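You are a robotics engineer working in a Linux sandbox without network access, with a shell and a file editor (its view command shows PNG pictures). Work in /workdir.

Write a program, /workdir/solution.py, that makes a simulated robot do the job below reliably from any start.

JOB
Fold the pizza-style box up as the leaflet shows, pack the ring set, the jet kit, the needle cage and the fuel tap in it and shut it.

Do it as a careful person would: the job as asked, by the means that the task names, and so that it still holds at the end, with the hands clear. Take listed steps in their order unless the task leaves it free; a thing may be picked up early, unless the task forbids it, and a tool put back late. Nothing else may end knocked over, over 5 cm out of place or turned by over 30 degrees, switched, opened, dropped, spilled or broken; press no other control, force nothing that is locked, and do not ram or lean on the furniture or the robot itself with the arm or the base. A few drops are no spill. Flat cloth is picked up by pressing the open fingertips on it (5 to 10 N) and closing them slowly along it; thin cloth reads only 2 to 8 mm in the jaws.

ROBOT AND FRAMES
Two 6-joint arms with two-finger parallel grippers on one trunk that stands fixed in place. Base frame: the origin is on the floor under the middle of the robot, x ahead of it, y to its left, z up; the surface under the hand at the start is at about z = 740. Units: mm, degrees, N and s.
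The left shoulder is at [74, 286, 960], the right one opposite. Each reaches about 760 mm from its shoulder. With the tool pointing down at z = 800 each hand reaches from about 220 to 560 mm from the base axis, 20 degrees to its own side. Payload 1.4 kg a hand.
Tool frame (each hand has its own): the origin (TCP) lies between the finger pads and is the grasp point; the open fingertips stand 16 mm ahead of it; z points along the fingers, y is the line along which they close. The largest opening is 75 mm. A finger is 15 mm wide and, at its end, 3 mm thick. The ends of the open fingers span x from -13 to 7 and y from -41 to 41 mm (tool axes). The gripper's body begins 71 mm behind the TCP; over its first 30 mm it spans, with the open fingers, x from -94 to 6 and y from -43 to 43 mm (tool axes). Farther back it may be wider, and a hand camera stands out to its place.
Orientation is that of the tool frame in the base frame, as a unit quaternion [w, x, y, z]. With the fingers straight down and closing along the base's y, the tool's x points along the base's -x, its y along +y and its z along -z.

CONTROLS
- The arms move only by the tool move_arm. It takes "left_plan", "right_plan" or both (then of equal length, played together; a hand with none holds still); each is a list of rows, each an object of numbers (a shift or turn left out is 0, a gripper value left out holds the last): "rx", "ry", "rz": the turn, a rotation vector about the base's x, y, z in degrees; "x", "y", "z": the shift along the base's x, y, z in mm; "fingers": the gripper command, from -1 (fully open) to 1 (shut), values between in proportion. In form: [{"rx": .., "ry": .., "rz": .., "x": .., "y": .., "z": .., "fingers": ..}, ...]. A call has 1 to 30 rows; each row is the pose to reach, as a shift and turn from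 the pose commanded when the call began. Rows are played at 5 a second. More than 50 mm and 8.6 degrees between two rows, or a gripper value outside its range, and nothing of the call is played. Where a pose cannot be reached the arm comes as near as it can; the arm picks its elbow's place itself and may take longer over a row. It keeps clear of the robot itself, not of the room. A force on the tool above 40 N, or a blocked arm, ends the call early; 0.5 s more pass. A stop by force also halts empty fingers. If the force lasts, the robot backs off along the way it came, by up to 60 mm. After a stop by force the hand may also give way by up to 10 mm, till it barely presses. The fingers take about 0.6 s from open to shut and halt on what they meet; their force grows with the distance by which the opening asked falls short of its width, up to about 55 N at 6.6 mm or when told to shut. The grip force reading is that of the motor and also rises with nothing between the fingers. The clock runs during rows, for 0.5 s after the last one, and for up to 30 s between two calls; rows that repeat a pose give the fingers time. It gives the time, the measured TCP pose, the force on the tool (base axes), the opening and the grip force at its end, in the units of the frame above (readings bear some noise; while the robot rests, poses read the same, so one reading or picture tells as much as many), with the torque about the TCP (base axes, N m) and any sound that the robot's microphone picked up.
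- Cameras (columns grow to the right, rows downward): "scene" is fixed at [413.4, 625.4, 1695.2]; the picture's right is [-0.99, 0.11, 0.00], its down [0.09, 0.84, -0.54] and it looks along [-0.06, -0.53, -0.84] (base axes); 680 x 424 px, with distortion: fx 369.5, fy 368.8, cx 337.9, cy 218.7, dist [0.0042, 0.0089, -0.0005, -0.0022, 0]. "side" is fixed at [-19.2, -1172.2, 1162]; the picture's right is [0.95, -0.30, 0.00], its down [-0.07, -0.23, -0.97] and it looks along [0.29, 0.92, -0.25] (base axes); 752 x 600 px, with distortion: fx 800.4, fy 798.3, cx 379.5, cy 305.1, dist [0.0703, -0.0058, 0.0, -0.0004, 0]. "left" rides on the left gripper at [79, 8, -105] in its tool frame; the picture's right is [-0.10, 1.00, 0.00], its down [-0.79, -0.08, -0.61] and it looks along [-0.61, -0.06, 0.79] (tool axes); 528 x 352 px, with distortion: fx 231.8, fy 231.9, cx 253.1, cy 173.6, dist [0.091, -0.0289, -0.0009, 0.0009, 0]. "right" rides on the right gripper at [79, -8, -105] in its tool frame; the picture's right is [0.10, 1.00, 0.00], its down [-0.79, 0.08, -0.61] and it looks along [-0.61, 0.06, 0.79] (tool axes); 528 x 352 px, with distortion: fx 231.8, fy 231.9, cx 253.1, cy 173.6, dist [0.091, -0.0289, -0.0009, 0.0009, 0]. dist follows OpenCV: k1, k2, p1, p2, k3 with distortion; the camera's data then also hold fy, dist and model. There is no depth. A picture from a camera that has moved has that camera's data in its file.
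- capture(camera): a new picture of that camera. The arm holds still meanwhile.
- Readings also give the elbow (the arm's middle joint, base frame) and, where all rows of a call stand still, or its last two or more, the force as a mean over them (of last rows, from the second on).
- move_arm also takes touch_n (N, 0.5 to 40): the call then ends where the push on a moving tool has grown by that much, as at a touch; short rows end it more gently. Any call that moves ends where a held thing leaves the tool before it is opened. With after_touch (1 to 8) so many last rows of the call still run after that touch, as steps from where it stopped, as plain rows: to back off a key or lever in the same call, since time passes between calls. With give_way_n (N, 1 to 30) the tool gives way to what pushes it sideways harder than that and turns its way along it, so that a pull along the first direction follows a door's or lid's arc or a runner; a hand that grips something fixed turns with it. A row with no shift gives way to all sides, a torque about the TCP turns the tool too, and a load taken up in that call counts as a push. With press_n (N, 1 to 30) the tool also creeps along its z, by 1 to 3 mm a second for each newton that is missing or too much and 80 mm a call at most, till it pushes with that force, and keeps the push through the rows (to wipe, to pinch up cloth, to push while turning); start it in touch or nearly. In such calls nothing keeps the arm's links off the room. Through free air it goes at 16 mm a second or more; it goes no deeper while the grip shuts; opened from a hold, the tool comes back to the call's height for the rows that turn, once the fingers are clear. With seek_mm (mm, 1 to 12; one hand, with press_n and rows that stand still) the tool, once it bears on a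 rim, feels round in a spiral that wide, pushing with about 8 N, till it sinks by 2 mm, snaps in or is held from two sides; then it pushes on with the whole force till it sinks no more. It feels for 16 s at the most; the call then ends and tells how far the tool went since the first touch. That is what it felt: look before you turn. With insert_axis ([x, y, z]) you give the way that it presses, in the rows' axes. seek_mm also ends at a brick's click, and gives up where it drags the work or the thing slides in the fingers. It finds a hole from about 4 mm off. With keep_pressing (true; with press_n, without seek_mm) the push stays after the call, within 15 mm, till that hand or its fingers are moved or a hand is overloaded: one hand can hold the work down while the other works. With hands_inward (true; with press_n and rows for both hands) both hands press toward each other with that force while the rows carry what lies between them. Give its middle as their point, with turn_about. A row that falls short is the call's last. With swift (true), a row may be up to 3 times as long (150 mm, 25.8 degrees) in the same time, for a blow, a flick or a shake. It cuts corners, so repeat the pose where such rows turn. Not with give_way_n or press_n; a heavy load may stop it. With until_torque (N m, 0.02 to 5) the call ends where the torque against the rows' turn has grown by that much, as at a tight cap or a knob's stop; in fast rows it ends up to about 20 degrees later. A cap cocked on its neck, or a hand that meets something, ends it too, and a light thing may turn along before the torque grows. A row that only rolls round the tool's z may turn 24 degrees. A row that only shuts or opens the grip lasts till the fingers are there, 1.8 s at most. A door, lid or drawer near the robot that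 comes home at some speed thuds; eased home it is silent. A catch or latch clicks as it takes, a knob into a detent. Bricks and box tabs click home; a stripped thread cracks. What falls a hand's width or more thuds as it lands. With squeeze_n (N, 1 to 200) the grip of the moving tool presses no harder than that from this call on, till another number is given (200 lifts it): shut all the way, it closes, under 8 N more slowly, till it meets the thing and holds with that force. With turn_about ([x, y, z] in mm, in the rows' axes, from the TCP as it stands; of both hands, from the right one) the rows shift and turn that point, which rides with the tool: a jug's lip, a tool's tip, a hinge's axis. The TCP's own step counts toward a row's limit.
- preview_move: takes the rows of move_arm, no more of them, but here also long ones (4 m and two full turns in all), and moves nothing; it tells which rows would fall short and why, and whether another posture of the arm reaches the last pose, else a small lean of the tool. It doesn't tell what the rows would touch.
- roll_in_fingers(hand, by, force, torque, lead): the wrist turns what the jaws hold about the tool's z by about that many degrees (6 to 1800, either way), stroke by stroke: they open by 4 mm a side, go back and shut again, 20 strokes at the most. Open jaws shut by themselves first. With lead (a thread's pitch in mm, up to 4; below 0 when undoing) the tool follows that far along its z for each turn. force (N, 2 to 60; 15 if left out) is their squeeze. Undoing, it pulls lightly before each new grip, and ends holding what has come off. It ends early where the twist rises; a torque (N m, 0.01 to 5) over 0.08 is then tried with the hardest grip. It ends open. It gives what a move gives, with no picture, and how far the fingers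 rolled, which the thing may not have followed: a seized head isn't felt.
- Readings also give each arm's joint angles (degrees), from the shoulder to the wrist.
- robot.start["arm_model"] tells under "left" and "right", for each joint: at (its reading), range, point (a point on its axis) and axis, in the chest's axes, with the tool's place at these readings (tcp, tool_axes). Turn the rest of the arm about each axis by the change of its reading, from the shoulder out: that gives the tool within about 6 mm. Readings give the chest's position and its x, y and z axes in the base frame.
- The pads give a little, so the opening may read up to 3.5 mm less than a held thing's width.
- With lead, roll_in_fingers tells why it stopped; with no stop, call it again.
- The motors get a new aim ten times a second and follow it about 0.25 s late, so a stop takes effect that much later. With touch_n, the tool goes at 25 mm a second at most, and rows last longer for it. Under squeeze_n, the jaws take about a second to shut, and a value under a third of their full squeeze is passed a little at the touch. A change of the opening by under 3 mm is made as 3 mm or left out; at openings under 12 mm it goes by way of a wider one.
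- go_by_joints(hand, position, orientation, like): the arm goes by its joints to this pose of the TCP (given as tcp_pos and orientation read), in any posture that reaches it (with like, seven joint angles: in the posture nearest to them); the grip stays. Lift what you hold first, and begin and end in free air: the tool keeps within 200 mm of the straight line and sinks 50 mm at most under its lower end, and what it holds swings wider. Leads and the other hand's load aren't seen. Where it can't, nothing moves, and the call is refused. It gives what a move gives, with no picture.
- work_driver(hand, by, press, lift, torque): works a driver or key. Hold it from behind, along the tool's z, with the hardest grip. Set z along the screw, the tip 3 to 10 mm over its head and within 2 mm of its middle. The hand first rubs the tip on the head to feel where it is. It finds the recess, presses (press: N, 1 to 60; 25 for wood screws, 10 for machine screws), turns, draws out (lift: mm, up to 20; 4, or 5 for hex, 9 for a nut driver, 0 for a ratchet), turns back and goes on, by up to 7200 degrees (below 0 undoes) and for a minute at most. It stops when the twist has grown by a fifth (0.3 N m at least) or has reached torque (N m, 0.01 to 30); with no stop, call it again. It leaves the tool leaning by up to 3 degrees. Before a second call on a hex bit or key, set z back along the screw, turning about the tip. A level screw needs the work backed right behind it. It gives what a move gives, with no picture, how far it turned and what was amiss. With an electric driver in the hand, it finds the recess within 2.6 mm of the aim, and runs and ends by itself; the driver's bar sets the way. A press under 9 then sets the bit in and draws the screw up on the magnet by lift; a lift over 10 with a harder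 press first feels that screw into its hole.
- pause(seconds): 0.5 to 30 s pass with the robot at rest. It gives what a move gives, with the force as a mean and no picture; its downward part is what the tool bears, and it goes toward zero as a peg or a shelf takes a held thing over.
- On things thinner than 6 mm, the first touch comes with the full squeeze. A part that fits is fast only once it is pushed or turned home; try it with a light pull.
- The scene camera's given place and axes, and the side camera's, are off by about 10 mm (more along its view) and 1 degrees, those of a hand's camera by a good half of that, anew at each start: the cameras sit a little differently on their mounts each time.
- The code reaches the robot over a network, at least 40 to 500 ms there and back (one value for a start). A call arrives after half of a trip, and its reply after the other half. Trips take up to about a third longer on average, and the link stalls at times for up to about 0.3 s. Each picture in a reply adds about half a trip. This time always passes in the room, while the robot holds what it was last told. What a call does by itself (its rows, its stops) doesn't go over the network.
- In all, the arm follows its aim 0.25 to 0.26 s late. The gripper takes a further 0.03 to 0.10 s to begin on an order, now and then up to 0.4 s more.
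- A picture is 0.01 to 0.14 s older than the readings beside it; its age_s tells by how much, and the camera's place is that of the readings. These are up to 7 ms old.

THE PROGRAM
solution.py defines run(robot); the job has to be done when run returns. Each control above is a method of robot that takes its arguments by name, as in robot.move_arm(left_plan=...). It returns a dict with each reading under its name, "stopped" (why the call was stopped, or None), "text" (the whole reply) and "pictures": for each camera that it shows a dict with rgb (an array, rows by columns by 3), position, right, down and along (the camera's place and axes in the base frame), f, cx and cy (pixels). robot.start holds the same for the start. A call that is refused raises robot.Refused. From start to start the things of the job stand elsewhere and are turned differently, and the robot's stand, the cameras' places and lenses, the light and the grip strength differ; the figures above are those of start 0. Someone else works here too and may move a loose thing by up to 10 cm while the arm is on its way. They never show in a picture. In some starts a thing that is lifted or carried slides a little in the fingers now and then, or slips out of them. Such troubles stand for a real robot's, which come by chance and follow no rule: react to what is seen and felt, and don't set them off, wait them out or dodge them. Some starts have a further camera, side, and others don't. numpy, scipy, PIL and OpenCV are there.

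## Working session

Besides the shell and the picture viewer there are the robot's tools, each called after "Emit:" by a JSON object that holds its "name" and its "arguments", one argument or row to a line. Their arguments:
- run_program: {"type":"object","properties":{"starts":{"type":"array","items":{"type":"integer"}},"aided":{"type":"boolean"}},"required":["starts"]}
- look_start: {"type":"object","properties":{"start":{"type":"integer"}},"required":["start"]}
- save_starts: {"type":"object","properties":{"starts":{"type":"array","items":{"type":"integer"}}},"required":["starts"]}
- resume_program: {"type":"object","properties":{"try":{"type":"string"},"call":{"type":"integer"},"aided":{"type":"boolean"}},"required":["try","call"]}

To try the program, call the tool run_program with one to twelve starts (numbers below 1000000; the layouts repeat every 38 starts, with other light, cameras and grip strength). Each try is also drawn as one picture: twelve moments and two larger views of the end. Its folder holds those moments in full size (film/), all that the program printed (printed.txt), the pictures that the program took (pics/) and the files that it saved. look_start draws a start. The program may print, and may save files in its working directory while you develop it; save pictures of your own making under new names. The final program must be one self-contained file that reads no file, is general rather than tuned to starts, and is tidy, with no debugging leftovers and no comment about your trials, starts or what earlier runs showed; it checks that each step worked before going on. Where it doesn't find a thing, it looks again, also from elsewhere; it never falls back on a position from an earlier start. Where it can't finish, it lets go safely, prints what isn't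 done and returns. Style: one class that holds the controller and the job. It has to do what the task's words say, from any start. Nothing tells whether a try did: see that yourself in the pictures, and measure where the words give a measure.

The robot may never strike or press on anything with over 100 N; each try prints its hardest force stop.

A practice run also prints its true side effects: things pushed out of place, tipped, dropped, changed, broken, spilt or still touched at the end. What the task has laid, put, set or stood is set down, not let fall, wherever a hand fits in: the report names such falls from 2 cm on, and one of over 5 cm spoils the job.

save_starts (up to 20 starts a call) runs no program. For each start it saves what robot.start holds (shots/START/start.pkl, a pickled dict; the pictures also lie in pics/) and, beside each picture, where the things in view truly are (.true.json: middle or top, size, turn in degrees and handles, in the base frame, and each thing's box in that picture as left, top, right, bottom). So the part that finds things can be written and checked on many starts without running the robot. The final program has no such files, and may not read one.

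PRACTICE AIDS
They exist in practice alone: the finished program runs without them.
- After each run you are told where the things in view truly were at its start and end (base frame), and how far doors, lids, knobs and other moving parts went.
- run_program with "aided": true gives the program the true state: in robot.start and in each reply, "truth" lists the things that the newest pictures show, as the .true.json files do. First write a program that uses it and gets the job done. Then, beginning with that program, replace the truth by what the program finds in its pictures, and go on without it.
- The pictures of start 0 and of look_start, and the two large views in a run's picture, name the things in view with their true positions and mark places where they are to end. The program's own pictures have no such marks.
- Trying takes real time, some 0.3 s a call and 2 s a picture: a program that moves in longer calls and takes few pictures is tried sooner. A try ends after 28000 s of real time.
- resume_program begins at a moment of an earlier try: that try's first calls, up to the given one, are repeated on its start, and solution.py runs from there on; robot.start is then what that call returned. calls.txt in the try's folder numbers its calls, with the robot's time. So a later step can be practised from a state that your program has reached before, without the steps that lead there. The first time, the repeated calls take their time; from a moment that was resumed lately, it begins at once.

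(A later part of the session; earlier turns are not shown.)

```bash
cd /workdir; cat src/a_model.py src/d_look.py
```

```text
"""Folds a pizza-style box from its flat blank, packs four small parts in it and shuts it.

Lengths are in mm, angles in degrees, forces in N. The box frame has its origin on the table under
the middle of the box's floor, X to the box's right, Y toward its lid and Z up.
"""
import re
from functools import partial
from itertools import product

import cv2
import numpy as np
from scipy.spatial.distance import cdist
from scipy.spatial.transform import Rotation


def vec(*values):
    return np.array(values, float)


def unit(v):
    return v / np.linalg.norm(v, axis=-1, keepdims=True)


def sin(a):
    return np.sin(np.radians(a))


def cos(a):
    return np.cos(np.radians(a))


def atan(y, x):
    return np.degrees(np.arctan2(y, x))


def rx(a):
    return np.array([[1, 0, 0], [0, cos(a), -sin(a)], [0, sin(a), cos(a)]])


def ry(a):
    return np.array([[cos(a), 0, sin(a)], [0, 1, 0], [-sin(a), 0, cos(a)]])


def rz(a):
    return np.array([[cos(a), -sin(a), 0], [sin(a), cos(a), 0], [0, 0, 1]])


def turn(v):
    """The matrix of a rotation vector."""
    return Rotation.from_rotvec(v, degrees=True).as_matrix()


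def turn_of(R):
    return Rotation.from_matrix(R).as_rotvec(degrees=True)


# ---------------------------------------------------------------- the robot

TABLE = 740.0
UP = vec(0, 0, 1)
DOWN = np.diag([-1.0, 1.0, -1.0])
HANDS = ("left", "right")
SIDE = {"left": 1, "right": -1}
OTHER = {"left": "right", "right": "left"}
UPPER_ARM, FOREARM, FOREARM_BEND, WRIST, TOOL = 264.0, 252.3, 13.77, 73.7, vec(44.4, 0, 166.6)
LIMITS = np.array([[-148, 173], [-88, 118], [2, 175], [-88, 88], [2, 178], [-118, 118]], float)
FRICTION = vec(0.38, 0.45, 0.85, 0.9, 0.77, 0.76)   # how far each joint trails its command, unloaded
SAG = vec(0, -0.12, -0.18, -0.12, 0, 0)
SLACK = vec(0.165, 0.08, 0, 0, 0, 0)                # how far each link trails its joint's reading
STIFFNESS = vec(62, 62, 62, 10, 10, 6)              # N m / rad
BODY = np.array([[(-75, -420, 780), (160, 420, 853)], [(-20, 240, 853), (140, 360, 1000)], [(-20, -360, 853), (140, -240, 1000)]], float)
OPEN, TIP = 75.0, 16.3

# A finger in slices: tool z, least tool x, thickness. Its face at tool x = 6 is flat.
FINGER = np.array([(16.3, -4.6, 3), (10, -11, 4), (-4, -22, 6), (-20, -34, 11.5), (-40, -58, 20), (-62, -94, 24)])
HOUSING = np.array([[(-94, -45, -101), (6, 45, -71)], [(62, -30, -135), (102, 30, -95)], [(-76, -32, -175), (-12, 32, -101)],
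                    [(6, -15, -135), (62, 15, -105)]], float)
BALLS = np.array([(0, 0, 0, 12), (-15, 30, -45, 30), (-15, -30, -45, 30), (-62, 0, -80, 48), (-20, 0, -85, 45),
                  (85, 0, -112, 30), (35, 0, -125, 20), (-44, 0, -130, 38), (-44, 0, -167, 42)], float)


def forward(hand, q):
    """The tool's place and axes, and each joint's place and axis."""
    s = SIDE[hand]
    foot, R = vec(60, 300 * s, 960), rz(-s * q[0])
    shoulder, level = foot + 20 * R[:, 0], R[:, 1]
    elbow = shoulder + UPPER_ARM * (R @ ry(q[1]))[:, 2]
    wrist = elbow + FOREARM * (R @ ry(q[1] + q[2] - FOREARM_BEND))[:, 2]
    R = R @ ry(q[1] + q[2] + q[3])
    knuckle, across = wrist + WRIST * R[:, 2], -s * R[:, 0]
    R = R @ rx(s * (90 - q[4])) @ rz(-s * q[5])
    return (knuckle + R @ TOOL, R, np.array([foot, shoulder, elbow, wrist, knuckle, knuckle]),
            np.array([-s * UP, level, level, level, across, -s * R[:, 2]]))


def inverse(hand, p, R):
    """The joint angles for a tool pose, and the room that they leave to the joints' ends."""
    s = SIDE[hand]
    d = p - R @ TOOL - vec(60, 300 * s, 960)
    yaw = atan(d[1], d[0])
    M = rz(-yaw) @ R
    swing, pitch = -atan(M[1, 2], np.hypot(M[0, 2], M[2, 2])), atan(M[0, 2], M[2, 2]) % 360
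    M = (ry(pitch) @ rx(swing)).T @ M
    a, b = np.hypot(d[0], d[1]) - 20 - WRIST * sin(pitch), d[2] - WRIST * cos(pitch)
    bend = np.degrees(np.arccos(np.clip((a * a + b * b - UPPER_ARM ** 2 - FOREARM ** 2) / (2 * UPPER_ARM * FOREARM), -1, 1)))
    q2, q3 = atan(a, b) - atan(FOREARM * sin(bend), UPPER_ARM + FOREARM * cos(bend)), bend + FOREARM_BEND
    q = vec(-s * yaw, q2, q3, pitch - q2 - q3, 90 - s * swing, -s * atan(M[1, 0], M[0, 0]))
    stretch = (bend - 20) / 2 - max(0, np.hypot(a, b) - UPPER_ARM - FOREARM)
    return q, min((q - LIMITS[:, 0]).min(), (LIMITS[:, 1] - q).min(), stretch)


def stance_joints(hand, stance):
    *place, roll = stance[HANDS.index(hand)]
    return inverse(hand, vec(*place), rz(roll) @ DOWN)[0]


def hand_points(width):
    """Points on the hand's surface in the tool frame; the first eight are the fingertips' corners."""
    pts = [(x, s * (width / 2 + t), z) for z, least, thick in FINGER for s in (-1, 1)
           for x, t in ((6, 0), (6, thick), (least, 0), (least, min(thick, 8)))]
    return np.array(pts + [corner for block in HOUSING for corner in product(*block.T)])


def fingertip(R, way, width=0.0, finger=0, deep=False):
    """The corner of the fingertips (of finger -1 or 1; if deep, of their last 20 mm) that lies farthest along a way."""
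    corners = hand_points(width)[{-1: slice(0, 4), 0: slice(0, 24 if deep else 8), 1: slice(4, 8)}[finger]]
    reach = corners @ R.T @ way
    weight = np.exp(2 * (reach - reach.max()))
    return weight @ corners / weight.sum()


def balls(hand, q):
    """Centres and radii of balls that cover the hand and the forearm."""
    p, R, joints, _ = forward(hand, q)
    return np.vstack([BALLS[:, :3] @ R.T + p, np.linspace(joints[3], joints[2], 6)]), np.r_[BALLS[:, 3], [40] * 6]


def gap_between(a, b):
    return (np.linalg.norm(a[0][:, None] - b[0], axis=2) - a[1][:, None] - b[1]).min()


def box_distance(points, low, high):
    """Signed distance of points from an upright block."""
    d = np.maximum(low - points, points - high)
    return np.linalg.norm(np.maximum(d, 0), axis=-1) + np.minimum(d.max(-1), 0)


def body_gap(hand, q, width):
    """The room between a hand and the robot's trunk and shoulders."""
    (p, R, _, _), (centres, radii) = forward(hand, q), balls(hand, q)
    points, sizes = np.vstack([hand_points(width)[:48] @ R.T + p, centres]), np.r_[[14] * 48, radii - 2]
    return (box_distance(points[:, None], BODY[:, 0], BODY[:, 1]).min(1) - sizes).min()


def hand_distance(points, width):
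    """About how far points in the tool frame lie from the hand's surface."""
    x, y, z = points[:, 0], abs(points[:, 1]) - width / 2, points[:, 2]
    least, thick = (np.interp(-z, -FINGER[:, 0], FINGER[:, i]) for i in (1, 2))
    thick = thick - np.maximum(thick - 8, 0) * np.clip((6 - x) / (6 - least), 0, 1)
    fingers = np.max([x - 6, (least - x) * 0.7, -y, y - thick, z - TIP, -71 - z], 0)
    return np.minimum(fingers, box_distance(points[:, None], HOUSING[:, 0], HOUSING[:, 1]).min(1))


# ---------------------------------------------------------------- the blank

def mirrored(outline):
    return [(-x, y) for x, y in outline[::-1]]


def symmetric(half):
    return half + mirrored(half)


CARD = 3.0
WALL = [(86.5, -88.3), (136, -88.3), (136, 88.3), (86.5, 88.3)]
FRONT_EAR = [(89.3, -88.3), (89.3, -146.7), (123, -146.7), (133.5, -128), (133.5, -88.3)]
BACK_EAR = [(89.3, 88.3), (133.5, 88.3), (133.5, 124), (123, 143), (89.3, 143)]
WING = [(81.5, 144), (91, 146.7), (100, 153), (110, 166), (122.5, 188), (122.5, 288.5), (81.5, 305)]
SLOT = [(29, -86.8), (66, -86.8), (66, -82.6), (29, -82.6)]
SLOTS = SLOT, mirrored(SLOT)
# name: the panel that it hangs on, the middle and the axis of its crease, its outline when flat
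PANELS = {
    "floor": (None, (0, 0), (1, 0), symmetric([(86.5, -91.6), (86.5, 91.6)])),
    "left side": ("floor", (-86.5, 0), (0, 1), mirrored(WALL)),
    "right side": ("floor", (86.5, 0), (0, -1), WALL),
    "left front ear": ("left side", (-111.4, -88.3), (-1, 0), mirrored(FRONT_EAR)),
    "right front ear": ("right side", (111.4, -88.3), (-1, 0), FRONT_EAR),
    "left back ear": ("left side", (-111.4, 88.3), (1, 0), mirrored(BACK_EAR)),
    "right back ear": ("right side", (111.4, 88.3), (1, 0), BACK_EAR),
    "front wall": ("floor", (0, -91.6), (-1, 0), symmetric([(88, -140.6), (88, -91.6)])),
    "wall top": ("front wall", (0, -140.6), (-1, 0), symmetric([(84, -147.4), (84, -140.6)])),
    "inner wall": ("wall top", (0, -147.4), (-1, 0),
                   symmetric([(30.5, -193), (32, -195.8), (63, -195.8), (64.5, -193), (81, -193), (84, -147.4)])),
    "back wall": ("floor", (0, 91.6), (1, 0), symmetric([(88, 91.6), (88, 140.5)])),
    "lid": ("back wall", (0, 140.5), (1, 0), symmetric([(81.5, 140.5), (81.5, 311.5)])),
    "left lid wing": ("lid", (-81.5, 238), (0, 1), mirrored(WING)),
    "right lid wing": ("lid", (81.5, 238), (0, -1), WING),
    "lid flap": ("lid", (0, 311.5), (1, 0), symmetric([(78.5, 311.5), (66, 352.5)])),
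}
NAMES = list(PANELS)
CREASES = NAMES[1:]
OUTLINES = [np.array(panel[3], float) for panel in PANELS.values()]
LOW = np.array([(*outline.min(0), 0) for outline in OUTLINES])
HIGH = np.array([(*outline.max(0), CARD) for outline in OUTLINES])


def frames(angles):
    """Each panel's axes and shift in the box frame, for these angles of the creases."""
    axes, shifts = [np.eye(3)], [np.zeros(3)]
    for name, R in zip(CREASES, turn([vec(*PANELS[name][2], 0) * angles.get(name, 0) for name in CREASES])):
        c, i = vec(*PANELS[name][1], CARD / 2), NAMES.index(PANELS[name][0])
        axes.append(axes[i] @ R)
        shifts.append(shifts[i] + axes[i] @ (c - R @ c))
    return np.array(axes), np.array(shifts)


def crease(name, angles):
    """A crease's middle, its axis, the way that its panel lies when flat and the way that it rises."""
    parent, middle, axis, _ = PANELS[name]
    R, shift = (part[NAMES.index(parent)] for part in frames(angles))
    along, up = R @ vec(*axis, 0), R[:, 2]
    return R @ vec(*middle, CARD / 2) + shift, along, np.cross(up, along), up


def lineage(name):
    return [name] + lineage(PANELS[name][0]) if name in CREASES else []


CARRIED_BY = np.array([[c in lineage(name) for c in CREASES] for name in NAMES])

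    # ------------------------------------------------------------ looking

    def capture(self, camera):
        return self.listen(self.robot.capture(camera=camera))["pictures"][camera]

    def camera(self, hand):
        """A hand camera's true axes and place, and the axis and the pivot (none for a shift) of each of its errors."""
        p, R, places, axes = self.arm(hand)
        return R @ self.mount[hand][0], p + R @ self.mount[hand][1], [*zip(axes, places), *((a, None) for a in np.eye(3))]

    def panels(self):
        """The panels' axes and shifts in the base frame."""
        (origin, axes), (Rs, shifts) = self.box(), frames(self.angles())
        return axes @ Rs, origin + shifts @ axes.T

    def hidden(self, name, pic):
        """Where the hands and the arms stand in a picture."""
        R, c, _ = self.camera(name)
        mask = own_hand_mask(pic, self.mount[name], self.width(name))
        for hand in (h for h in HANDS if h != name):
            p, tool, places, _ = self.arm(hand)
            points = hand_points(self.width(hand)) @ tool.T + p
            cube = np.array(list(product((-45, 45), repeat=3)))
            for lump in (points[:48], points[48:], *(np.vstack([a + cube, b + cube]) for a, b in zip(places[1:4], places[2:5]))):
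                lump = lump[((lump - c) @ R)[:, 2] > 15]
                if len(lump) > 2:
                    cv2.fillConvexPoly(mask, cv2.convexHull(project(pic, lump, R, c).clip(-3000, 3000).astype(np.int32)), 1)
        return cv2.dilate(mask, np.ones((3, 3), np.uint8)).astype(np.float32)

    def match_edges(self, hand, pic, layers, span):
        """Seeks each edge that should show within span pixels of its place.

        Against the table it shows by its colour; elsewhere as a step of light, a groove or the dashes of cut flutes."""
        (R, c, _), (axes, shifts), (warmth, light, mask, _) = self.camera(hand), self.panels(), layers
        Rs, ts = axes[EDGE_PANEL], shifts[EDGE_PANEL]
        way = np.einsum("nij,nj->ni", Rs[:, :, :2], EDGE_WAY)
        outward, points = np.cross(way, Rs[:, :, 2]), np.einsum("nij,nj->ni", Rs, np.insert(EDGE_AT, 2, CARD / 2, 1)) + ts
        u, depth = project(pic, points, R, c), (points - c) @ R
        due = (depth[:, 2] > 20) & (np.hypot(depth[:, 0], depth[:, 1]) < 1.5 * depth[:, 2]) & within(u, (3, vec(*mask.shape[::-1]) - 4))
        due = np.flatnonzero(due & (sample(mask, u[:, None])[:, 0] < 0.5))
        if not len(due):
            return due, points[due], u[due], u[due], due, 0
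        Rs, way, outward, points, u, panel, kind = (a[due] for a in (Rs, way, outward, points, u, EDGE_PANEL, EDGE_KIND))
        from_above, cut_shows = ((c - points) * Rs[:, :, 2]).sum(1) > 0, (((c - points) * outward).sum(1) > 0) & (kind != GROOVE)
        near = Rs[:, :, 2] * (from_above[:, None] - 0.5) * CARD
        along = project(pic, points + way, R, c) - u + 1e-9
        normal = unit(along)[:, ::-1] * (-1, 1)
        scale, thick = (((project(pic, points + step, R, c) - u) * normal).sum(1) for step in (outward, near))
        normal, thick, scale = normal * np.sign(scale)[:, None], abs(thick), abs(scale)
        far = np.where(cut_shows[:, None], -near, near)
        hits, shares = cast(axes, shifts, c, np.vstack([points + near + outward * (cut_shows - 0.5 - 1.5 * (kind == GROOVE))[:, None],
                                                        points + far + outward * np.maximum(2.5, 2 / np.maximum(scale, 0.1))[:, None]]))
        ground = c + (points - c) * ((TABLE - c[2]) / np.minimum(points[:, 2:] - c[2], -1))
        alone, bent, raised = hits[len(u):] < 0, np.r_[0, self.state[24:]][panel], points[:, 2] > TABLE + 8
        dashed = (kind == CUT) & cut_shows & (thick > 0.7) & raised & (abs(EDGE_WAY[due, 1]) > 0.5)
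        rim = (kind != GROOVE) & alone & (scale >= 0.2) & (ground[:, :2] > self.table + 5).all(1)
        step = raised & ~alone & ~dashed & ((kind == CUT) | (panel == NAMES.index("wall top")))
        step = np.where(kind == GROOVE, from_above & (bent > 35) & (bent < 100), step) & (scale >= 0.2)
        groove = (kind == GROOVE) & from_above & (bent <= 35) & (scale > 0.3) & (span <= 8)
        u = project(pic, points + far, R, c)
        at, values = np.arange(-span, span + 0.1, 0.5), np.zeros((len(u), 4 * span + 1))
        pixels = u[:, None] + normal[:, None] * at[:, None]

        def strip(image, these, aside, steps):
            """An image's values so far aside of these edges' trial places and so many mm along them."""
            line = (pixels + (normal * np.reshape(aside, (-1, 1)))[:, None])[these]
            return sample(image, line[:, :, None] + along[these, None, None] * np.reshape(steps, (-1, 1)))

        if rim.any():
            drop = (strip(warmth, rim, -1, (-2, 0, 2)) - strip(warmth, rim, 1, (-2, 0, 2))).mean(2)
            values[rim] = np.minimum(np.where(cut_shows[rim, None], drop[..., 1], drop[..., 0]) / 12, 6)
        if step.any():
            values[step] = abs((strip(light, step, -1, (-3, -1, 1, 3)) - strip(light, step, 1, (-3, -1, 1, 3))).mean(2)) / 0.11
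        if groove.any():
            sides, middle = (np.mean([strip(light, groove, s * np.maximum(3 * scale, 2), (-4, -2, 0, 2, 4)) for s in ss], (0, 3)) for ss in ((-1, 1), (-0.3, 0, 0.3)))
            values[groove] = (sides - middle) / 0.025
        if dashed.any():
            inner, middle, outer = (strip(light, dashed, s * (0.8 * thick + 1) - thick, range(-6, 7)) for s in (-1, 0, 1))
            values[dashed] += (np.clip(np.minimum(inner, outer) - middle, 0, 1).mean(2) + abs(middle[..., 2:] - middle[..., :-2]).mean(2)) / 0.135
        offset, height = peaks(values * (sample(mask, pixels) < 0.5), at, span)
        trust = np.select([rim | dashed, step, groove], [1, 0.5, 0.3]) * ((1 - shares[:len(u)]) * np.linalg.norm(points - c, axis=1) < 0.8)
        trust /= np.maximum((np.maximum(1 - cdist(u, u) / 4, 0) * (abs(normal @ normal.T) > 0.9)) @ (trust > 0), 1)
        keep, local = (trust > 0) & (height > 1), np.c_[EDGE_AT[due], CARD * (from_above != cut_shows)]
        return panel[keep], local[keep], (u + normal * offset[:, None])[keep], normal[keep], trust[keep], trust.sum()

    def misfit(self, hand, pic, layers):
        """At how many places of a picture the table shows where the box should, or card where the table should."""
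        (R, c, _), (_, _, mask, tones) = self.camera(hand), layers
        points = c + np.insert(grid((-1.1, -0.75), (1.15, 0.62), 0.03).reshape(-1, 2), 2, 1, 1) @ R.T
        u, ground = project(pic, points, R, c), c + (points - c) * ((TABLE - c[2]) / np.minimum(points[:, 2:] - c[2], -0.01))
        shown = within(u, (1, vec(*mask.shape[::-1]) - 2)) & (sample(mask, u[:, None])[:, 0] < 0.5)
        tones, card = sample(tones, u[shown, None])[:, 0], cast(*self.panels(), c, points[shown])[0] >= 0
        bare = within(ground[shown, :2], (self.table + 15, (self.leaflet[:, 0].min(initial=900) + 60, 500)))
        return np.where(card, within(tones, SHADED_BLUE), within(tones, BROWN) & bare).sum()

    def layers(self, hand, pic):
        """A picture's warmth (once blind to shade on the table, once to shade on the card), its light, where the hands hide it, its hues."""
        (r, g, b), (_, tones, hidden, *_) = np.moveaxis(cv2.GaussianBlur(pic["rgb"].astype(np.float32), (0, 0), 0.6), -1, 0), self.view(hand, pic)
        return np.dstack([1.3 * r - b, 0.82 * r - 1.5 * b]), np.log(r + g + 10), hidden, tones

    def fit(self, hand, pic, layers, spans=(18, 11, 7, 4, 3)):
        """Fits the box's model to a picture, which corrects the box's pose, its angles and the camera's errors.

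        Gives how many edge points fit and how many should show."""
        before, prior = self.state.copy(), np.linalg.inv(self.cov)
        for span in spans:
            panel, local, found, normal, trust, due = self.match_edges(hand, pic, layers, span)
            for _ in range(2):
                (R, c, errors), (axes, shifts), (origin, box) = self.camera(hand), self.panels(), self.box()
                points = np.einsum("nij,nj->ni", axes[panel], local) + shifts[panel]
                u = project(pic, points, R, c)
                miss = ((u - found) * normal).sum(1)
                slope = np.stack([((project(pic, points + e / 10, R, c) - u) * normal).sum(1) * 10 for e in np.eye(3)], 1)
                moment = np.radians(np.cross(points, slope))

                def effect(axis, pivot):
                    return slope @ axis if pivot is None else moment @ axis - np.radians(slope @ np.cross(axis, pivot))

                J = np.zeros((len(miss), len(before)))
                J[:, ERRORS[hand]] = -np.array([effect(*error) for error in errors]).T
                J[:, BOX] = np.c_[slope, np.array([effect(axis, origin) for axis in (box[:, 0], box[:, 1], UP)]).T]
                for i, (_, middle, axis, _) in enumerate(list(PANELS.values())[1:]):
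                    J[:, 24 + i] = CARRIED_BY[panel, i] * effect(axes[i + 1] @ (*axis, 0), axes[i + 1] @ (*middle, CARD / 2) + shifts[i + 1])
                weight = trust / (1 + (miss * 5 / span) ** 2) / max(1.2, span / 3) ** 2
                information = J.T @ (J * weight[:, None]) + prior
                self.state = self.state - np.linalg.solve(information, J.T @ (weight * miss) + prior @ (self.state - before))
                self.state[24:] = np.clip(self.state[24:], -3, 125)
        self.cov = np.linalg.inv((information + information.T) / 2)
        return trust @ np.exp(-(miss / 2) ** 2), due

    def locate(self, hand, pic, guesses=()):
        """Fits a picture, also from other guesses at some angles and at the box's place; gives the share of edges that fit, or 0 if too few do."""
        layers, first, cov = self.layers(hand, pic), self.state, self.cov
        loose = cov + np.diag(np.r_[144, 144, 0, 0, 0, 6, np.zeros(len(first) - 6)])

        def attempt(start, spread, spans, cost):
            self.state, self.cov = start, spread
            good, due = self.fit(hand, pic, layers, spans)
            strain = np.log1p(((self.state - first) ** 2 / (np.diag(cov) + 0.2))[np.r_[PLACE, 24:len(first)]] / 2).sum()
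            return good - 0.4 * due - 0.3 * self.misfit(hand, pic, layers) - cost - strain, (self.state, self.cov, good / (due + 5))

        def guessed(guess, shift):
            start, scale, named = first.copy(), np.ones(len(first)), [ANGLE[name] for name in guess]
            start[:2] += shift
            start[named], scale[named] = list(guess.values()), np.minimum(5 / np.sqrt(np.diag(cov)[named]), 1)
            return attempt(start, loose * np.outer(scale, scale), (26, 13, 6), 0)

        tries = [attempt(first, cov, (18, 11, 7, 4, 3), 0)]
        for enough, starts in ((0.7 + bool(guesses), [(guess, 0) for guess in ({}, *guesses)]),
                               (0.55, [({}, 24 * vec(cos(a), sin(a))) for a in range(0, 360, 60)]),
                               (0.4, [({}, 50 * vec(cos(a), sin(a))) for a in range(0, 360, 36)])):
            if self.choose(tries, "see the box")[2] < enough:
                rough = sorted((guessed(*start) for start in starts), key=lambda pair: -pair[0])
                tries += [attempt(state, loose, (7, 4, 3), 2) for _, (state, *_) in rough[:2]]
        state, spread, share = self.choose(tries, "see the box")
        jumped = np.linalg.norm((state - first)[:2]) > 12 + 4 * np.sqrt(cov[0, 0] + cov[1, 1])
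        seen = share > (0.7 if jumped else self.enough[hand])
        self.state, self.cov = (state, spread) if seen else (first, cov)
        return share * seen

    def look(self, hand, guesses=()):
        """Looks at the box; if it doesn't show about where it should, seeks it from high over the table and gives False.

        If it then turns out not to have moved, the view was a poor one, and this hand's next look need not fit as well."""
        place, seen = self.state[:2].copy(), self.locate(hand, self.capture(hand), guesses) > 0
        if not seen:
            self.search(guesses)
        self.enough[hand] = 0.3 if not seen and np.linalg.norm(self.state[:2] - place) < 25 else 0.43
        return seen

    def search(self, guesses=()):
        """Lets go of the box and seeks it from one stance after the other."""
        self.let_go()
        for stance in STANCES:
            for hand in HANDS:
                self.travel(hand, stance_joints(hand, stance), alone=True)
            if self.regain({hand: self.capture(hand) for hand in HANDS}, guesses):
                return
        raise Unfinished("find the box")

    def regain(self, pics, guesses):
        """Fits pictures from afar, at the box's last place and where its outline shows; keeps the better fit if it is good."""
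        self.doubt(list(ANGLE.values()), [3 * (angle > 10 and not (self.locked and name in FRONT + SIDES)) for name, angle in self.angles().items()])
        last, tries = (self.state, self.cov), []
        for seek in (False, True):
            self.state, self.cov = (part.copy() for part in last)
            if not seek or self.find_box([self.view(*item) for item in pics.items()], range(-48, 49, 4), 160):
                tries.append((sum([self.locate(*item, guesses) for item in pics.items()]), (self.state, self.cov)))
        share, fitted = max(tries, key=lambda pair: pair[0])
        self.state, self.cov = fitted if share > 0.6 else last
        return share > 0.6

    def gauge(self, hand, shares):
        """Measures how far a panel has risen, from a second viewpoint too if the first tells little."""
        guesses = [{name: a * share for name, share in shares.items()} for a in range(0, 100, 13)]
        named = [ANGLE[name] for name in shares]
        if self.look(hand, guesses) and self.cov[np.ix_(named, named)].sum() > 5 and self.state[named].sum() < 45:
            (p, R), out, obstacles = self.pose(hand), crease(next(iter(shares)), {})[2], [self.obstacles()]
            for aside in (85, 60, -110):
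                score, path = self.rate(hand, [(p + out * aside + UP * 25, R)], OPEN, obstacles)
                if score > 3:
                    self.travel(hand, path[0])
                    self.doubt(named, 5)
                    return self.look(hand, guesses)

    def approach(self, hand, p, R, width, later=()):
        """Brings a hand to a pose and looks; False if the box turns out to lie elsewhere."""
        self.travel(hand, self.nearest(hand, p, R), width, later=later)
        return self.look(hand) and np.linalg.norm(self.pose(hand)[0] - p) < 30

    def view(self, hand, pic):
        """A picture's hues less those of the table, where the hands hide it, and its camera."""
        tones, hidden = hues(cv2.GaussianBlur(pic["rgb"], (0, 0), 0.7)), self.hidden(hand, pic)
        table = (tones[..., 0] < -0.15) & (tones[..., 2] > 4) & (hidden < 0.5)
        if table.sum() > 15000 or hand not in self.blue:
            self.blue[hand] = np.median(tones[table], 0)
        return pic, tones - self.blue[hand], hidden, *self.camera(hand)[:2]

    def find_box(self, views, turns, reach):
        """Seeks the box's outline on the table, at these turns from its last place and within reach of it."""
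        step, start, best = 5, self.state[PLACE], (400, None)
        places, shifts = grid((-300, -900), (1100, 900), step), grid((-reach, -reach), (reach, reach), step)
        tops = [top_view(view, places, TABLE) for view in views]
        fields = [(shown & (places > self.table).all(2)) * (2.0 * within(tones, BROWN) - 1) for tones, shown in tops]
        for swing in turns:
            self.state[5], scores = start[2] + swing, 0
            for view, field in zip(views, fields):
                mask, corner = shadow(self.outlines(), view[-1], TABLE, step)
                scores = scores + sample(overlap(field, mask), (corner + shifts - places[0, 0])[..., ::-1] / step)
            if scores.max() > best[0]:
                best = scores.max(), start + (*shifts.reshape(-1, 2)[scores.argmax()], swing)
        self.state[PLACE] = start if best[1] is None else best[1]
        self.cov[PLACE], self.cov[:, PLACE] = 0, 0
        self.doubt(PLACE, (30, 30, 6))
        return best[1] is not None

    def spread(self, stance):
        """Brings both hands, open, to poses high over the table."""
        paths = {}
        for hand in HANDS:
            q = stance_joints(hand, stance)
            paths[hand] = list(np.linspace(self.aim[hand], q, 2 + int(abs(q - self.aim[hand]).max() / 7))[1:])
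        self.play(paths, dict.fromkeys(HANDS, OPEN), dict.fromkeys(HANDS, np.zeros(6)), rest=2, free=True)

    def survey(self):
        """Finds the cameras' mounts, the blank, the table's edges, the leaflet and the parts."""
        views, found, fits = [], False, dict.fromkeys(HANDS, 0.5)
        for stance in STANCES:
            self.spread(stance)
            pics = {hand: self.capture(hand) for hand in HANDS}
            for hand in (h for h in HANDS if fits[h] < 0.75):
                mount, fit = camera_mount(pics[hand], hand, self.width(hand))
                if fit > fits[hand]:
                    self.mount[hand], fits[hand] = mount, fit
            found = found or self.find_box([self.view(hand, pics[hand]) for hand in HANDS], range(-80, 81, 4), 400)
            for hand in HANDS:
                if found:
                    self.fit(hand, pics[hand], self.layers(hand, pics[hand]), (28, 20, 12, 7, 4, 3))
                views.append(self.view(hand, pics[hand]))
            if found and len(views) > 2:
                self.map_table(views)
                sightings = {name: max((find_part(view, name, self.table) for view in views), key=lambda s: s[1]) for name in PARTS}
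                self.parts = {name: place for name, (place, score) in sightings.items() if score > LIKELY}
                if min(score for _, score in sightings.values()) > SURE:
                    break
        if not found:
            raise Unfinished("find the blank")
        self.map_table(views)

    def outlines(self):
        """The panels' outlines in the base frame."""
        return [np.insert(outline, 2, 0, 1) @ R.T + shift for outline, R, shift in zip(OUTLINES, *self.panels())]

    def map_table(self, views):
        places = grid((100, -700), (900, 700), 5)
        seen, free, blank = np.zeros((3, *places.shape[:2]), np.uint8)
        for view in views:
            tones, shown = top_view(view, places, TABLE)
            seen |= shown
            free |= shown & within(tones, BLUE)
        for outline in self.outlines() + [footprint(name, place, 12) for name, place in self.parts.items()]:
            cv2.fillPoly(blank, [((outline[:, :2] - places[0, 0]) / 5).round().astype(np.int32)[:, ::-1]], 1)
        blank = cv2.dilate(blank, np.ones((3, 3), np.uint8))
        top = cv2.morphologyEx(free, cv2.MORPH_OPEN, np.ones((9, 9), np.uint8))
        near = np.argmax(top.sum(1) > 30)
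        self.table = places[near, np.argmax(top[near:near + 70].sum(0) > 15)]
        whole = cv2.morphologyEx(top | blank, cv2.MORPH_CLOSE, np.ones((13, 13), np.uint8))
        inland = (cv2.distanceTransform(whole, cv2.DIST_L2, 5) > 9) & (places[..., 0] > self.table[0] + 42)
        self.room = places[::3, ::3][inland[::3, ::3]]
        other = seen & (1 - (free | blank))
        other &= cv2.dilate(cv2.morphologyEx(other, cv2.MORPH_OPEN, np.ones((13, 19), np.uint8)), np.ones((7, 9), np.uint8))
        other[:near + 45] = 0
        foot = [places[np.argmax(column), j] for j, column in enumerate(other.T) if j % 4 == 0 and column.any()]
        self.leaflet = np.array([(x + 0.45 * h, y, TABLE + h) for x, y in foot if y > self.table[1] for h in range(0, 271, 30)]).reshape(-1, 3)
```

```bash
cd /workdir; cat src/e_fold.py
```

```text
    # ------------------------------------------------------------ folding

    def choose(self, options, what):
        """The best of (score, option) pairs."""
        if not options:
            raise Unfinished(what)
        return max(options, key=lambda pair: pair[0])[1]

    def within_reach(self, ways, what):
        """The best of the (score, way) pairs that ways lists; if it lists none, the box is first slid to where it lists many."""
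        options = ways()
        if not options and self.stage:
            self.let_go()
            here, places = self.state[PLACE], []
            for shift in product((-1, 0, 1), repeat=3):
                self.state[PLACE] = place = here + vec(24, 35, 9) * shift
                count = len(ways())
                if count:
                    places.append((4 * np.log(count) + self.standing(place) - np.abs(shift).sum(), place))
            self.state[PLACE] = here
            self.stations[self.stage] = self.choose(places, what)
            self.slide(self.stage, 0.8)
            options = ways()
        return self.choose(options, what)

    def leanings(self, hand, p, leans=(0, 15, 30), rolls=range(-105, 106, 30), swings=(0,)):
        """Tool axes for a hand at p: leaning out along the arm, swung across it and rolled, each with a small cost."""
        origin, axes = self.box()
        arm = origin + axes @ p - vec(60, 300 * SIDE[hand], 0)
        for lean, swing, roll in product(leans, swings, rolls):
            yield (axes.T @ rz(atan(arm[1], arm[0])) @ ry(-lean) @ rx(swing) @ rz(roll) @ DOWN,
                   (abs(lean) + abs(swing)) / 30 + abs(roll) / 100)

    def holds(self, hand, obstacles, walls):
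        """The ways in which a hand can hold the box still, by one of these walls or else by pressing on it.

        Each is a score, the balls where the hand is and where it is sent, and what to do."""
        found = []

        def add(score, q, load, action):
            if score > 0:
                found.append((score, *(np.concatenate(part) for part in zip(balls(hand, q), balls(hand, q + self.give(hand, q, load)))), action))

        for wall in walls:
            near = [self.obstacles({}, [n for n in NAMES if wall in lineage(n) or n in FRONT])]
            for grip in product((-1, 1), (-30, -15, 0, 15, 30), (-55, -25, 0, 25, 55)):
                score, path = self.rate(hand, [self.edge_grip(wall, *grip, 92, 6 * (not self.locked))], 30, near + obstacles, 8)
                add(score / 2 - abs(grip[1]) / 15, path[0], vec(0, 0, -8, 0, 0, 0), partial(self.hold_wall, hand, wall, grip))
        for spot in () if walls else product((-45, 0, 45), (-55, -20, 20, 55, 115, 170), [CARD]):
            for R, cost in self.leanings(hand, spot, swings=(-15, 0, 15)):
                tip = fingertip(R, -UP)
                score, path = self.rate(hand, [(spot - R @ tip, R)], 0, obstacles, HOLD)
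                add(score / 2 - cost - abs(spot[1]) / 40, path[0], np.r_[-UP * HOLD, tip], partial(self.hold_down, hand, vec(*spot), R))
        if self.holder == hand and bool(walls) == (self.width(hand) > 1.2):
            if walls or self.rate(hand, [self.pose(hand, self.aim[hand])], 0, obstacles)[0] > 2:
                add(7 - abs(self.pose(hand)[0][1]) / 40 * (not walls), self.aim[hand], self.load[hand], lambda: True)
        return found

    def teams(self, hand, strokes, obstacles, walls=()):
        """Pairs each of a hand's strokes (score, joint path, plan) with the best way for the other hand to hold the box meanwhile."""
        holds, pairs = self.holds(OTHER[hand], obstacles, walls), []
        for score, path, plan in strokes if holds else ():
            scores, centres, radii = (np.array(part) for part in list(zip(*holds))[:3])
            own, size = (np.concatenate(part) for part in zip(*(balls(hand, q) for q in path)))
            gap = (cdist(centres.reshape(-1, 3), own) - size - radii.reshape(-1, 1)).reshape(len(holds), -1).min(1)
            total = score + scores + np.minimum(gap, 45) / 3 - 100 * (gap < 25)
            if total.max() > -50:
                pairs.append((total.max(), (holds[total.argmax()][3], plan)))
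        return pairs

    def hold_down(self, hand, spot, R):
        """Presses the card on the table with shut fingers."""
        self.let_go()
        tip = fingertip(R, -UP)
        self.travel(hand, self.nearest(hand, spot - R @ tip + UP * 16, R), 0, rest=0)
        poses, loads = self.landing((spot - R @ tip, R), tip, HOLD, 16)
        self.follow(hand, poses, load=loads, rest=0)
        self.holder = hand
        return True

    def hold_wall(self, hand, name, grip):
        """Grips a wall, stands it upright and presses it on the table."""
        self.let_go()
        held = self.take_wall(hand, name, grip)
        self.holder = hand
        if not held:
            self.let_go()
            return False
        pose = self.pose(hand) if self.locked else self.edge_grip(name, *grip, 93, 8)
        self.follow(hand, [pose] * 3, load=[vec(0, 0, -f, 0, 0, 10) for f in (0, 4, 8)])
        if not self.locked:
            self.expect(name, 90, 2)
            self.expect("left front ear", 88, 6)
        self.doubt(PLACE, (3, 3, 1))
        return True

    def landing(self, pose, at, force, height):
        """Poses and loads that set the tool down gently from a height and then press with a force."""
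        heights, forces = np.arange(height - 6, 0, -5), [*np.arange(0, min(force, 4), 1.3), *np.arange(4, force, 4), force]
        return ([(pose[0] + UP * z, pose[1]) for z in heights] + [pose] * len(forces),
                [np.r_[-UP * f, at] for f in [0] * len(heights) + forces])

    def let_go(self):
        """Lifts the hand that holds the box still."""
        if self.holder:
            hand, self.holder = self.holder, None
            p, R = self.pose(hand, self.aim[hand])
            if 1.2 < self.width(hand) < 20:
                self.follow(hand, [(p, R)], load=np.zeros(6), rest=0)
                self.grip(hand, 32)
                if not self.locked:
                    self.expect("left side", 78, 5)
            self.follow(hand, [(p + UP * z, R) for z in (0, 25, 40)], load=np.zeros(6), rest=0)

    def edge_grip(self, name, flip, lean, along, a, tilt, depth=12, angles={}):
        """The pose that holds a wall standing at this angle by its faces, with the tool tilted inward over its crease."""
        middle, axis, out, up = crease(name, angles)
        pointing = out * sin(tilt) - up * cos(tilt)
        closing = flip * np.cross(axis, pointing)
        R = np.c_[np.cross(closing, pointing), closing, pointing] @ ry(lean)
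        tip = fingertip(R, pointing) * (1, 0, 1)
        return middle + axis * along + (out * cos(a) + up * sin(a)) * (STRADDLE.get(name, (0, 49))[1] - depth) - R @ tip, R

    def ear_grip(self, name, flip, wall, a, lean=0):
        """The pose that holds an ear by its faces, for this angle of its wall and of the ear."""
        middle, axis, out, up = crease(name, {PANELS[name][0]: wall})
        closing = flip * unit((up * cos(a) - out * sin(a)) * (1, 1, 0))
        return (middle + (out * cos(a) + up * sin(a)) * 38 + axis * np.sign(axis[2]) * 24,
                np.c_[np.cross(UP, closing), closing, -UP] @ ry(lean))

    def ear_ways(self, hand, name, ends):
        """The ways to turn an ear to one of these angles while the other hand holds the box."""
        wall, strokes = PANELS[name][0], []
        slope, start = self.angles()[wall], self.angles()[name]
        for end in ends:
            picks = np.linspace(start, min(end, 168), 7)
            obstacles = [self.obstacles({name: a, wall: 88}, [name, wall]) for a in picks]
            for flip, lean in product((-1, 1), (-24, -12, 0, 12, 24)):
                score, path = self.rate(hand, [self.ear_grip(name, flip, slope if a == start else 87, a, lean) for a in picks], 3, obstacles)
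                if score > 0 and abs(np.diff(path, axis=0)).max() < 60:
                    cost = min(abs(path[0] - self.aim[hand]).max(), 60) / 20 + abs(lean) / 6 + (ends[0] - end) / 6
                    strokes.append((score - cost, path, (flip, lean, end, path)))
        return self.teams(hand, strokes, obstacles[-1:], SIDES * self.locked)

    def turn_ear(self, name, low, high, goes=5):
        """Grips an ear and turns it in well past its place, till it stays between two angles."""
        hand, wall, full = "right" if "front" in name else "left", PANELS[name][0], np.interp(low, (70, 86), (141, 176))
        for go in range(goes + 1):
            slope, start = self.angles()[wall], self.angles()[name]
            if low <= start <= high:
                return
            if go == goes:
                raise Unfinished(f"turn in the {name}")
            full += 6 * (low - 15 < start < low)
            ends = (full, 130) if start < 55 else (full,) if start < low else (low - 22,)
            hold, (flip, lean, end, path) = self.within_reach(partial(self.ear_ways, hand, name, ends), f"reach the {name}")
            if not hold():
                continue
            p, R = self.ear_grip(name, flip, slope, start, lean)
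            if not self.approach(hand, p + UP * 34, R, 34, path):
                continue
            slope, start = self.angles()[wall], self.angles()[name]
            p, R = self.ear_grip(name, flip, slope, start, lean)
            self.follow(hand, [(p + UP * z, R) for z in (26, 16, 7, 0)], free=True)
            self.grip(hand, 0, 30)
            angles = [*np.linspace(start, end, 2 + int(abs(end - start) / 8))[1:], end]
            self.follow(hand, [self.ear_grip(name, flip, 88, a, lean) for a in angles])
            rest = 0.55 * end if end > start else low + 6
            self.follow(hand, [self.ear_grip(name, flip, 89, a, lean) for a in np.linspace(end, rest, 2 + int(abs(end - rest) / 8))[1:]])
            p, R = self.pose(hand)
            self.follow(hand, [(p + UP * z, R) for z in (0, 0, 0, 15, 35, 55)], [0, 26], np.zeros(6), free=True, squeeze_n=200)
            self.doubt(PLACE, (3, 3, 1))
            self.expect(name, min(rest - 4, 88), 8)
            if not self.locked:
                self.expect(wall, slope, 5)
            self.look(hand, [{name: a} for a in range(0, 110, 13)])

    def take_wall(self, hand, name, grip, tilt=0):
        """Comes down over a raised wall's edge and grips it."""
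        def pose():
            a = self.angles()[name]
            return self.edge_grip(name, *grip, a + tilt / 3, np.clip(a - 90, -10, 0) + tilt)

        if not self.approach(hand, pose()[0] + UP * 35, pose()[1], 34):
            return False
        p, R = pose()
        self.follow(hand, [(p - R[:, 2] * z, R) for z in (26, 16, 7, 0)], free=True)
        return self.grip(hand, 0, 30) > 1.2

    def slide(self, station, slack=1, goes=5):
        """Slides and turns the box to a station by one of its raised sides."""
        self.stage, goal = station, self.station(station)

        def carried(pose, share):
            miss = (goal - self.state[PLACE]) * share
            return rz(miss[2]) @ pose[0] + self.box()[1].T @ vec(*miss[:2], 0), rz(miss[2]) @ pose[1]

        for _ in range(goes):
            if np.linalg.norm((goal - self.state[PLACE]) / (12, 18, 5)) < slack:
                return
            options = []
            for name in (n for n in SIDES if self.angles()[n] > 55):
                a = self.angles()[name]
                obstacles = [self.obstacles({}, [n for n in NAMES if name in lineage(n)]), self.obstacles(dict.fromkeys(CREASES, 0))]
                for hand, tilt, *grip in product(HANDS, (0, 22), (-1, 1), (-30, -15, 0, 15, 30), (-50, -25, 0, 25, 50)):
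                    pose = self.edge_grip(name, *grip, a + tilt / 3, np.clip(a - 90, -10, 0) + tilt)
                    for share in (1, 0.6, 0.3):
                        score, path = self.rate(hand, [pose, carried(pose, share)], 30, obstacles)
                        if score > 2 and abs(path[1] - path[0]).max() < 120:
                            cost = abs(grip[1]) / 8 + abs(grip[2] - 25) / 30 + abs(path[0] - self.aim[hand]).max() / 30 + tilt
                            options.append((score + 30 * share - cost, (hand, name, grip, tilt, share, path)))
                        if score > 2 or len(path) < 2:
                            break
            hand, name, grip, tilt, share, path = self.choose(options, "move the box")
            self.let_go()
            self.make_room(hand, path)
            if self.take_wall(hand, name, grip, tilt):
                p, R = self.pose(hand)
                end = carried((p + UP * 3, R), share)
                self.follow(hand, [(p + UP * 3, R)] + self.line((p + UP * 3, R), end, 20) + [(end[0] - UP * 3, end[1])], free=True)
                (p1, R1), (origin, axes) = self.pose(hand), self.box()
                swing = turn_of(R1 @ R.T)[2]
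                self.state[PLACE] += (*(axes @ (p1 - rz(swing) @ p))[:2], swing)
            p, R = self.pose(hand)
            self.grip(hand, 30)
            self.follow(hand, [(p + UP * z, R) for z in (15, 35, 55)], free=True)
            self.doubt(PLACE, (6, 6, 3))
            self.doubt(ANGLE[name], 0 if self.locked else 4)
            self.look(hand)
        raise Unfinished("move the box to where it can be folded")

    def straddle(self, name, flip, lean, along, start, end, tilt, style):
        """The poses, openings and angles by which one finger folds a panel while the other stands on the card inside its crease."""
        middle, axis, out, up = crease(name, self.angles())
        strip, length, _ = STRADDLE[name]

        def edge(a, reach=length):
            b = 0.2 * a
            return vec(strip * cos(b) + reach * cos(a) + 1.5 * sin(a), strip * sin(b) + reach * sin(a) - 1.5 * cos(a) - 1.5)

        inner, first = (style[0], style[1]) if edge(start)[1] < 8 else (52, 0)
        inner = min(inner, OPEN - 5.5 - edge(start)[0])
        steps, inner = [(first, min(OPEN, inner + edge(start)[0] + (5.5 if first else OPEN)), inner, start)], inner - 3
        overlap, reach = min(22, (edge(start) + (inner, 0)) @ (-sin(first), cos(first))), None
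        for a in np.linspace(start, end, 2 + int((end - start) / (6 if first else 8))):
            at = edge(a, reach or length) + (inner, 0)
            phi = atan(at[1], at[0])
            if a > tilt + 92 and start < 50:
                break
            if reach is None:
                phi = min(phi - np.degrees(np.arcsin(min(1, overlap / np.linalg.norm(at)))), first + a - start) if a < 90 else tilt
                if phi > tilt + 2 and start < 32:
                    break
                phi = min(phi, tilt, first + a - start)
                if a > phi + 90:
                    reach = length - at @ (-sin(phi), cos(phi)) / sin(a - phi)
                    at = edge(a, reach) + (inner, 0)
            steps.append((phi, at @ (cos(phi), sin(phi)), inner, a))
        poses = []
        for phi, width, inner, _ in steps:
            closing, pointing = -flip * (out * cos(phi) + up * sin(phi)), out * sin(phi) - up * cos(phi)
            R = np.c_[np.cross(closing, pointing), closing, pointing] @ ry(lean)
            tip = fingertip(R, -up, width, flip) * (1, 0, 1) + (0, flip * width / 2, 0)
            poses.append((middle + axis * along - out * inner + up * (CARD / 2 + 3 * max(0, sin(phi))) - R @ tip, R))
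        return poses, [step[1] for step in steps], [step[-1] for step in steps]

    def straddle_ways(self, name, shares, start, end, style):
        """The ways to fold a panel from one angle to another; shares tells how the angle is split among creases."""
        options, obstacles, moved = [], {}, [n for n in NAMES if name in lineage(n)]
        for hand, flip, lean, along in product(HANDS, (-1, 1), (-20, -10, 0, 10, 20, 35), STRADDLE[name][2]):
            for tilt in (40, 33, 26):
                poses, widths, angles = self.straddle(name, flip, lean, along, start, end, tilt, style)
                poses, widths, angles = ([row[0], row[len(row) // 2], row[-1]] for row in (poses, widths, angles))
                for a in (a for a in angles if a not in obstacles):
                    obstacles[a] = self.obstacles({n: a * share for n, share in shares.items()}, moved)
                score, path = self.rate(hand, poses, widths, [obstacles[a] for a in angles], PRESS)
                if score > 0:
                    cost = abs(lean) / 6 + abs(along) / 100 + min(abs(path[0] - self.aim[hand]).max(), 40) / 10
                    options.append((min(score, 8) + tilt / 3 - cost, (hand, flip, lean, along, tilt)))
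                    break
        return options

    def fold_flat(self, name, goal, station, goes=12):
        """Folds a panel that hangs on a flat one, in as many goes as it takes till it stays at the goal angle."""
        shares = {name: 0.2, "inner wall": 0.8} if name == "wall top" else {name: 1}
        end = (goal + 9 * len(shares)) / 0.6
        for go in range(goes + 1):
            start, style = sum(self.angles()[n] for n in shares), STYLES[go % len(STYLES)]
            if start > goal - 4:
                return
            if go == goes:
                raise Unfinished(f"fold the {name}")
            if max(self.angles()[side] for side in SIDES) > 55 and (start < 55 or name not in SIDES or self.state[0] < 345):
                self.slide(station, 2.5)
            ways = partial(self.straddle_ways, name, shares, start, end, style)
            hand, flip, lean, along, tilt = self.within_reach(ways, f"reach the {name}")
            self.let_go()
            poses, widths, _ = self.straddle(name, flip, lean, along, start, end, tilt, style)
            p, R = poses[0]
            if np.linalg.norm(self.pose(hand)[0] - p - UP * 20) > 55 or start < 12 or np.linalg.norm(turn_of(self.pose(hand)[1] @ R.T)) > 8:
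                if not self.approach(hand, p + UP * (16 + 40 * sin(start)), R, widths[0], [self.solve(hand, *poses[-1])[0]]):
                    continue
            start = sum(self.angles()[n] for n in shares)
            poses, widths, angles = self.straddle(name, flip, lean, along, start, end, tilt, style)
            tip, flat = fingertip(R, -UP) * (1, 0, 1), start < 12
            down, loads = self.lead_in(hand, *self.landing(poses[0], tip + (0, flip * (widths[0] / 7 if flat else 30), 0), 16, 16))
            press = [np.r_[-UP * PRESS, tip + (0, flip * w / 2, 0)] for w in widths[1:]]
            if start < 50:
                inward = np.r_[-crease(name, {})[2] * style[2] * flat, 0, 0, 0]
                self.follow(hand, down + [poses[1]] * 2, [widths[0]] * len(down) + [widths[1] - 2], loads + [loads[-1] + inward], rest=0)
                first = [np.r_[-UP * PRESS, tip + (0, flip * widths[1] * y, 0)] + inward for y in (style[3] if flat else (0.45, 0.45))]
                self.follow(hand, [poses[1]] * len(first) + poses[2:], 0, first + [load + inward for load in press[1:]], rest=0, squeeze_n=16)
            else:
                self.follow(hand, down + poses[1:2] + poses[1:], [OPEN] * len(down) + [w - 2 for w in widths[1:2] * 2 + widths[1:]],
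                            loads + press[:1] + press, rest=2)
            rest = max(start, 0.6 * angles[-1] - 9 * len(shares))
            p, R = self.straddle(name, flip, lean, along, rest, max(end, rest + 10), tilt, style)[0][0]
            self.ease_off(hand, flip, tip, (p + UP * (16 + 40 * sin(rest)), R))
            self.doubt(PLACE, (5, 5, 1.5))
            for n, share in shares.items():
                self.expect(n, rest * share, 4 + 8 * share)
            self.gauge(hand, shares)

    def ease_off(self, hand, flip, tip, goal):
        """Lets a folded panel spring back while one finger still holds the card down, and then lifts the hand."""
        for _ in range(4):
            (p, R), width = self.pose(hand), self.width(hand)
            opening = np.linspace(width, OPEN, 2 + int(max(0, OPEN - width) / 11))
            back = [(p + R @ (0, flip * (width - w) / 2, 0), R) for w in (*opening, OPEN)]
            press = [np.r_[-UP * 8, tip + (0, flip * w / 2, 0)] for w in (*opening, OPEN)]
            lifted = back[-1][0] + UP * 20, back[-1][1]
            if self.follow(hand, back + [lifted] + self.line(lifted, goal, 40), [width + 1, width + 4, *opening[1:] + 3],
                           press + [np.zeros(6)], free=True, squeeze_n=200):
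                return
        raise Unfinished("take the hand off the box")

    def lead_in(self, hand, poses, loads):
        """Puts the way from where the hand is before these poses and loads."""
        here, (p, R) = self.pose(hand, self.aim[hand]), poses[0]
        if here[0][2] - p[2] < 12:
            return poses, loads
        lead = [(vec(*p[:2], here[0][2] - 5), R)]
        lead += self.line(lead[0], (p + UP * 6, R), 16)
        return lead + poses, [np.zeros(6)] * len(lead) + loads
```

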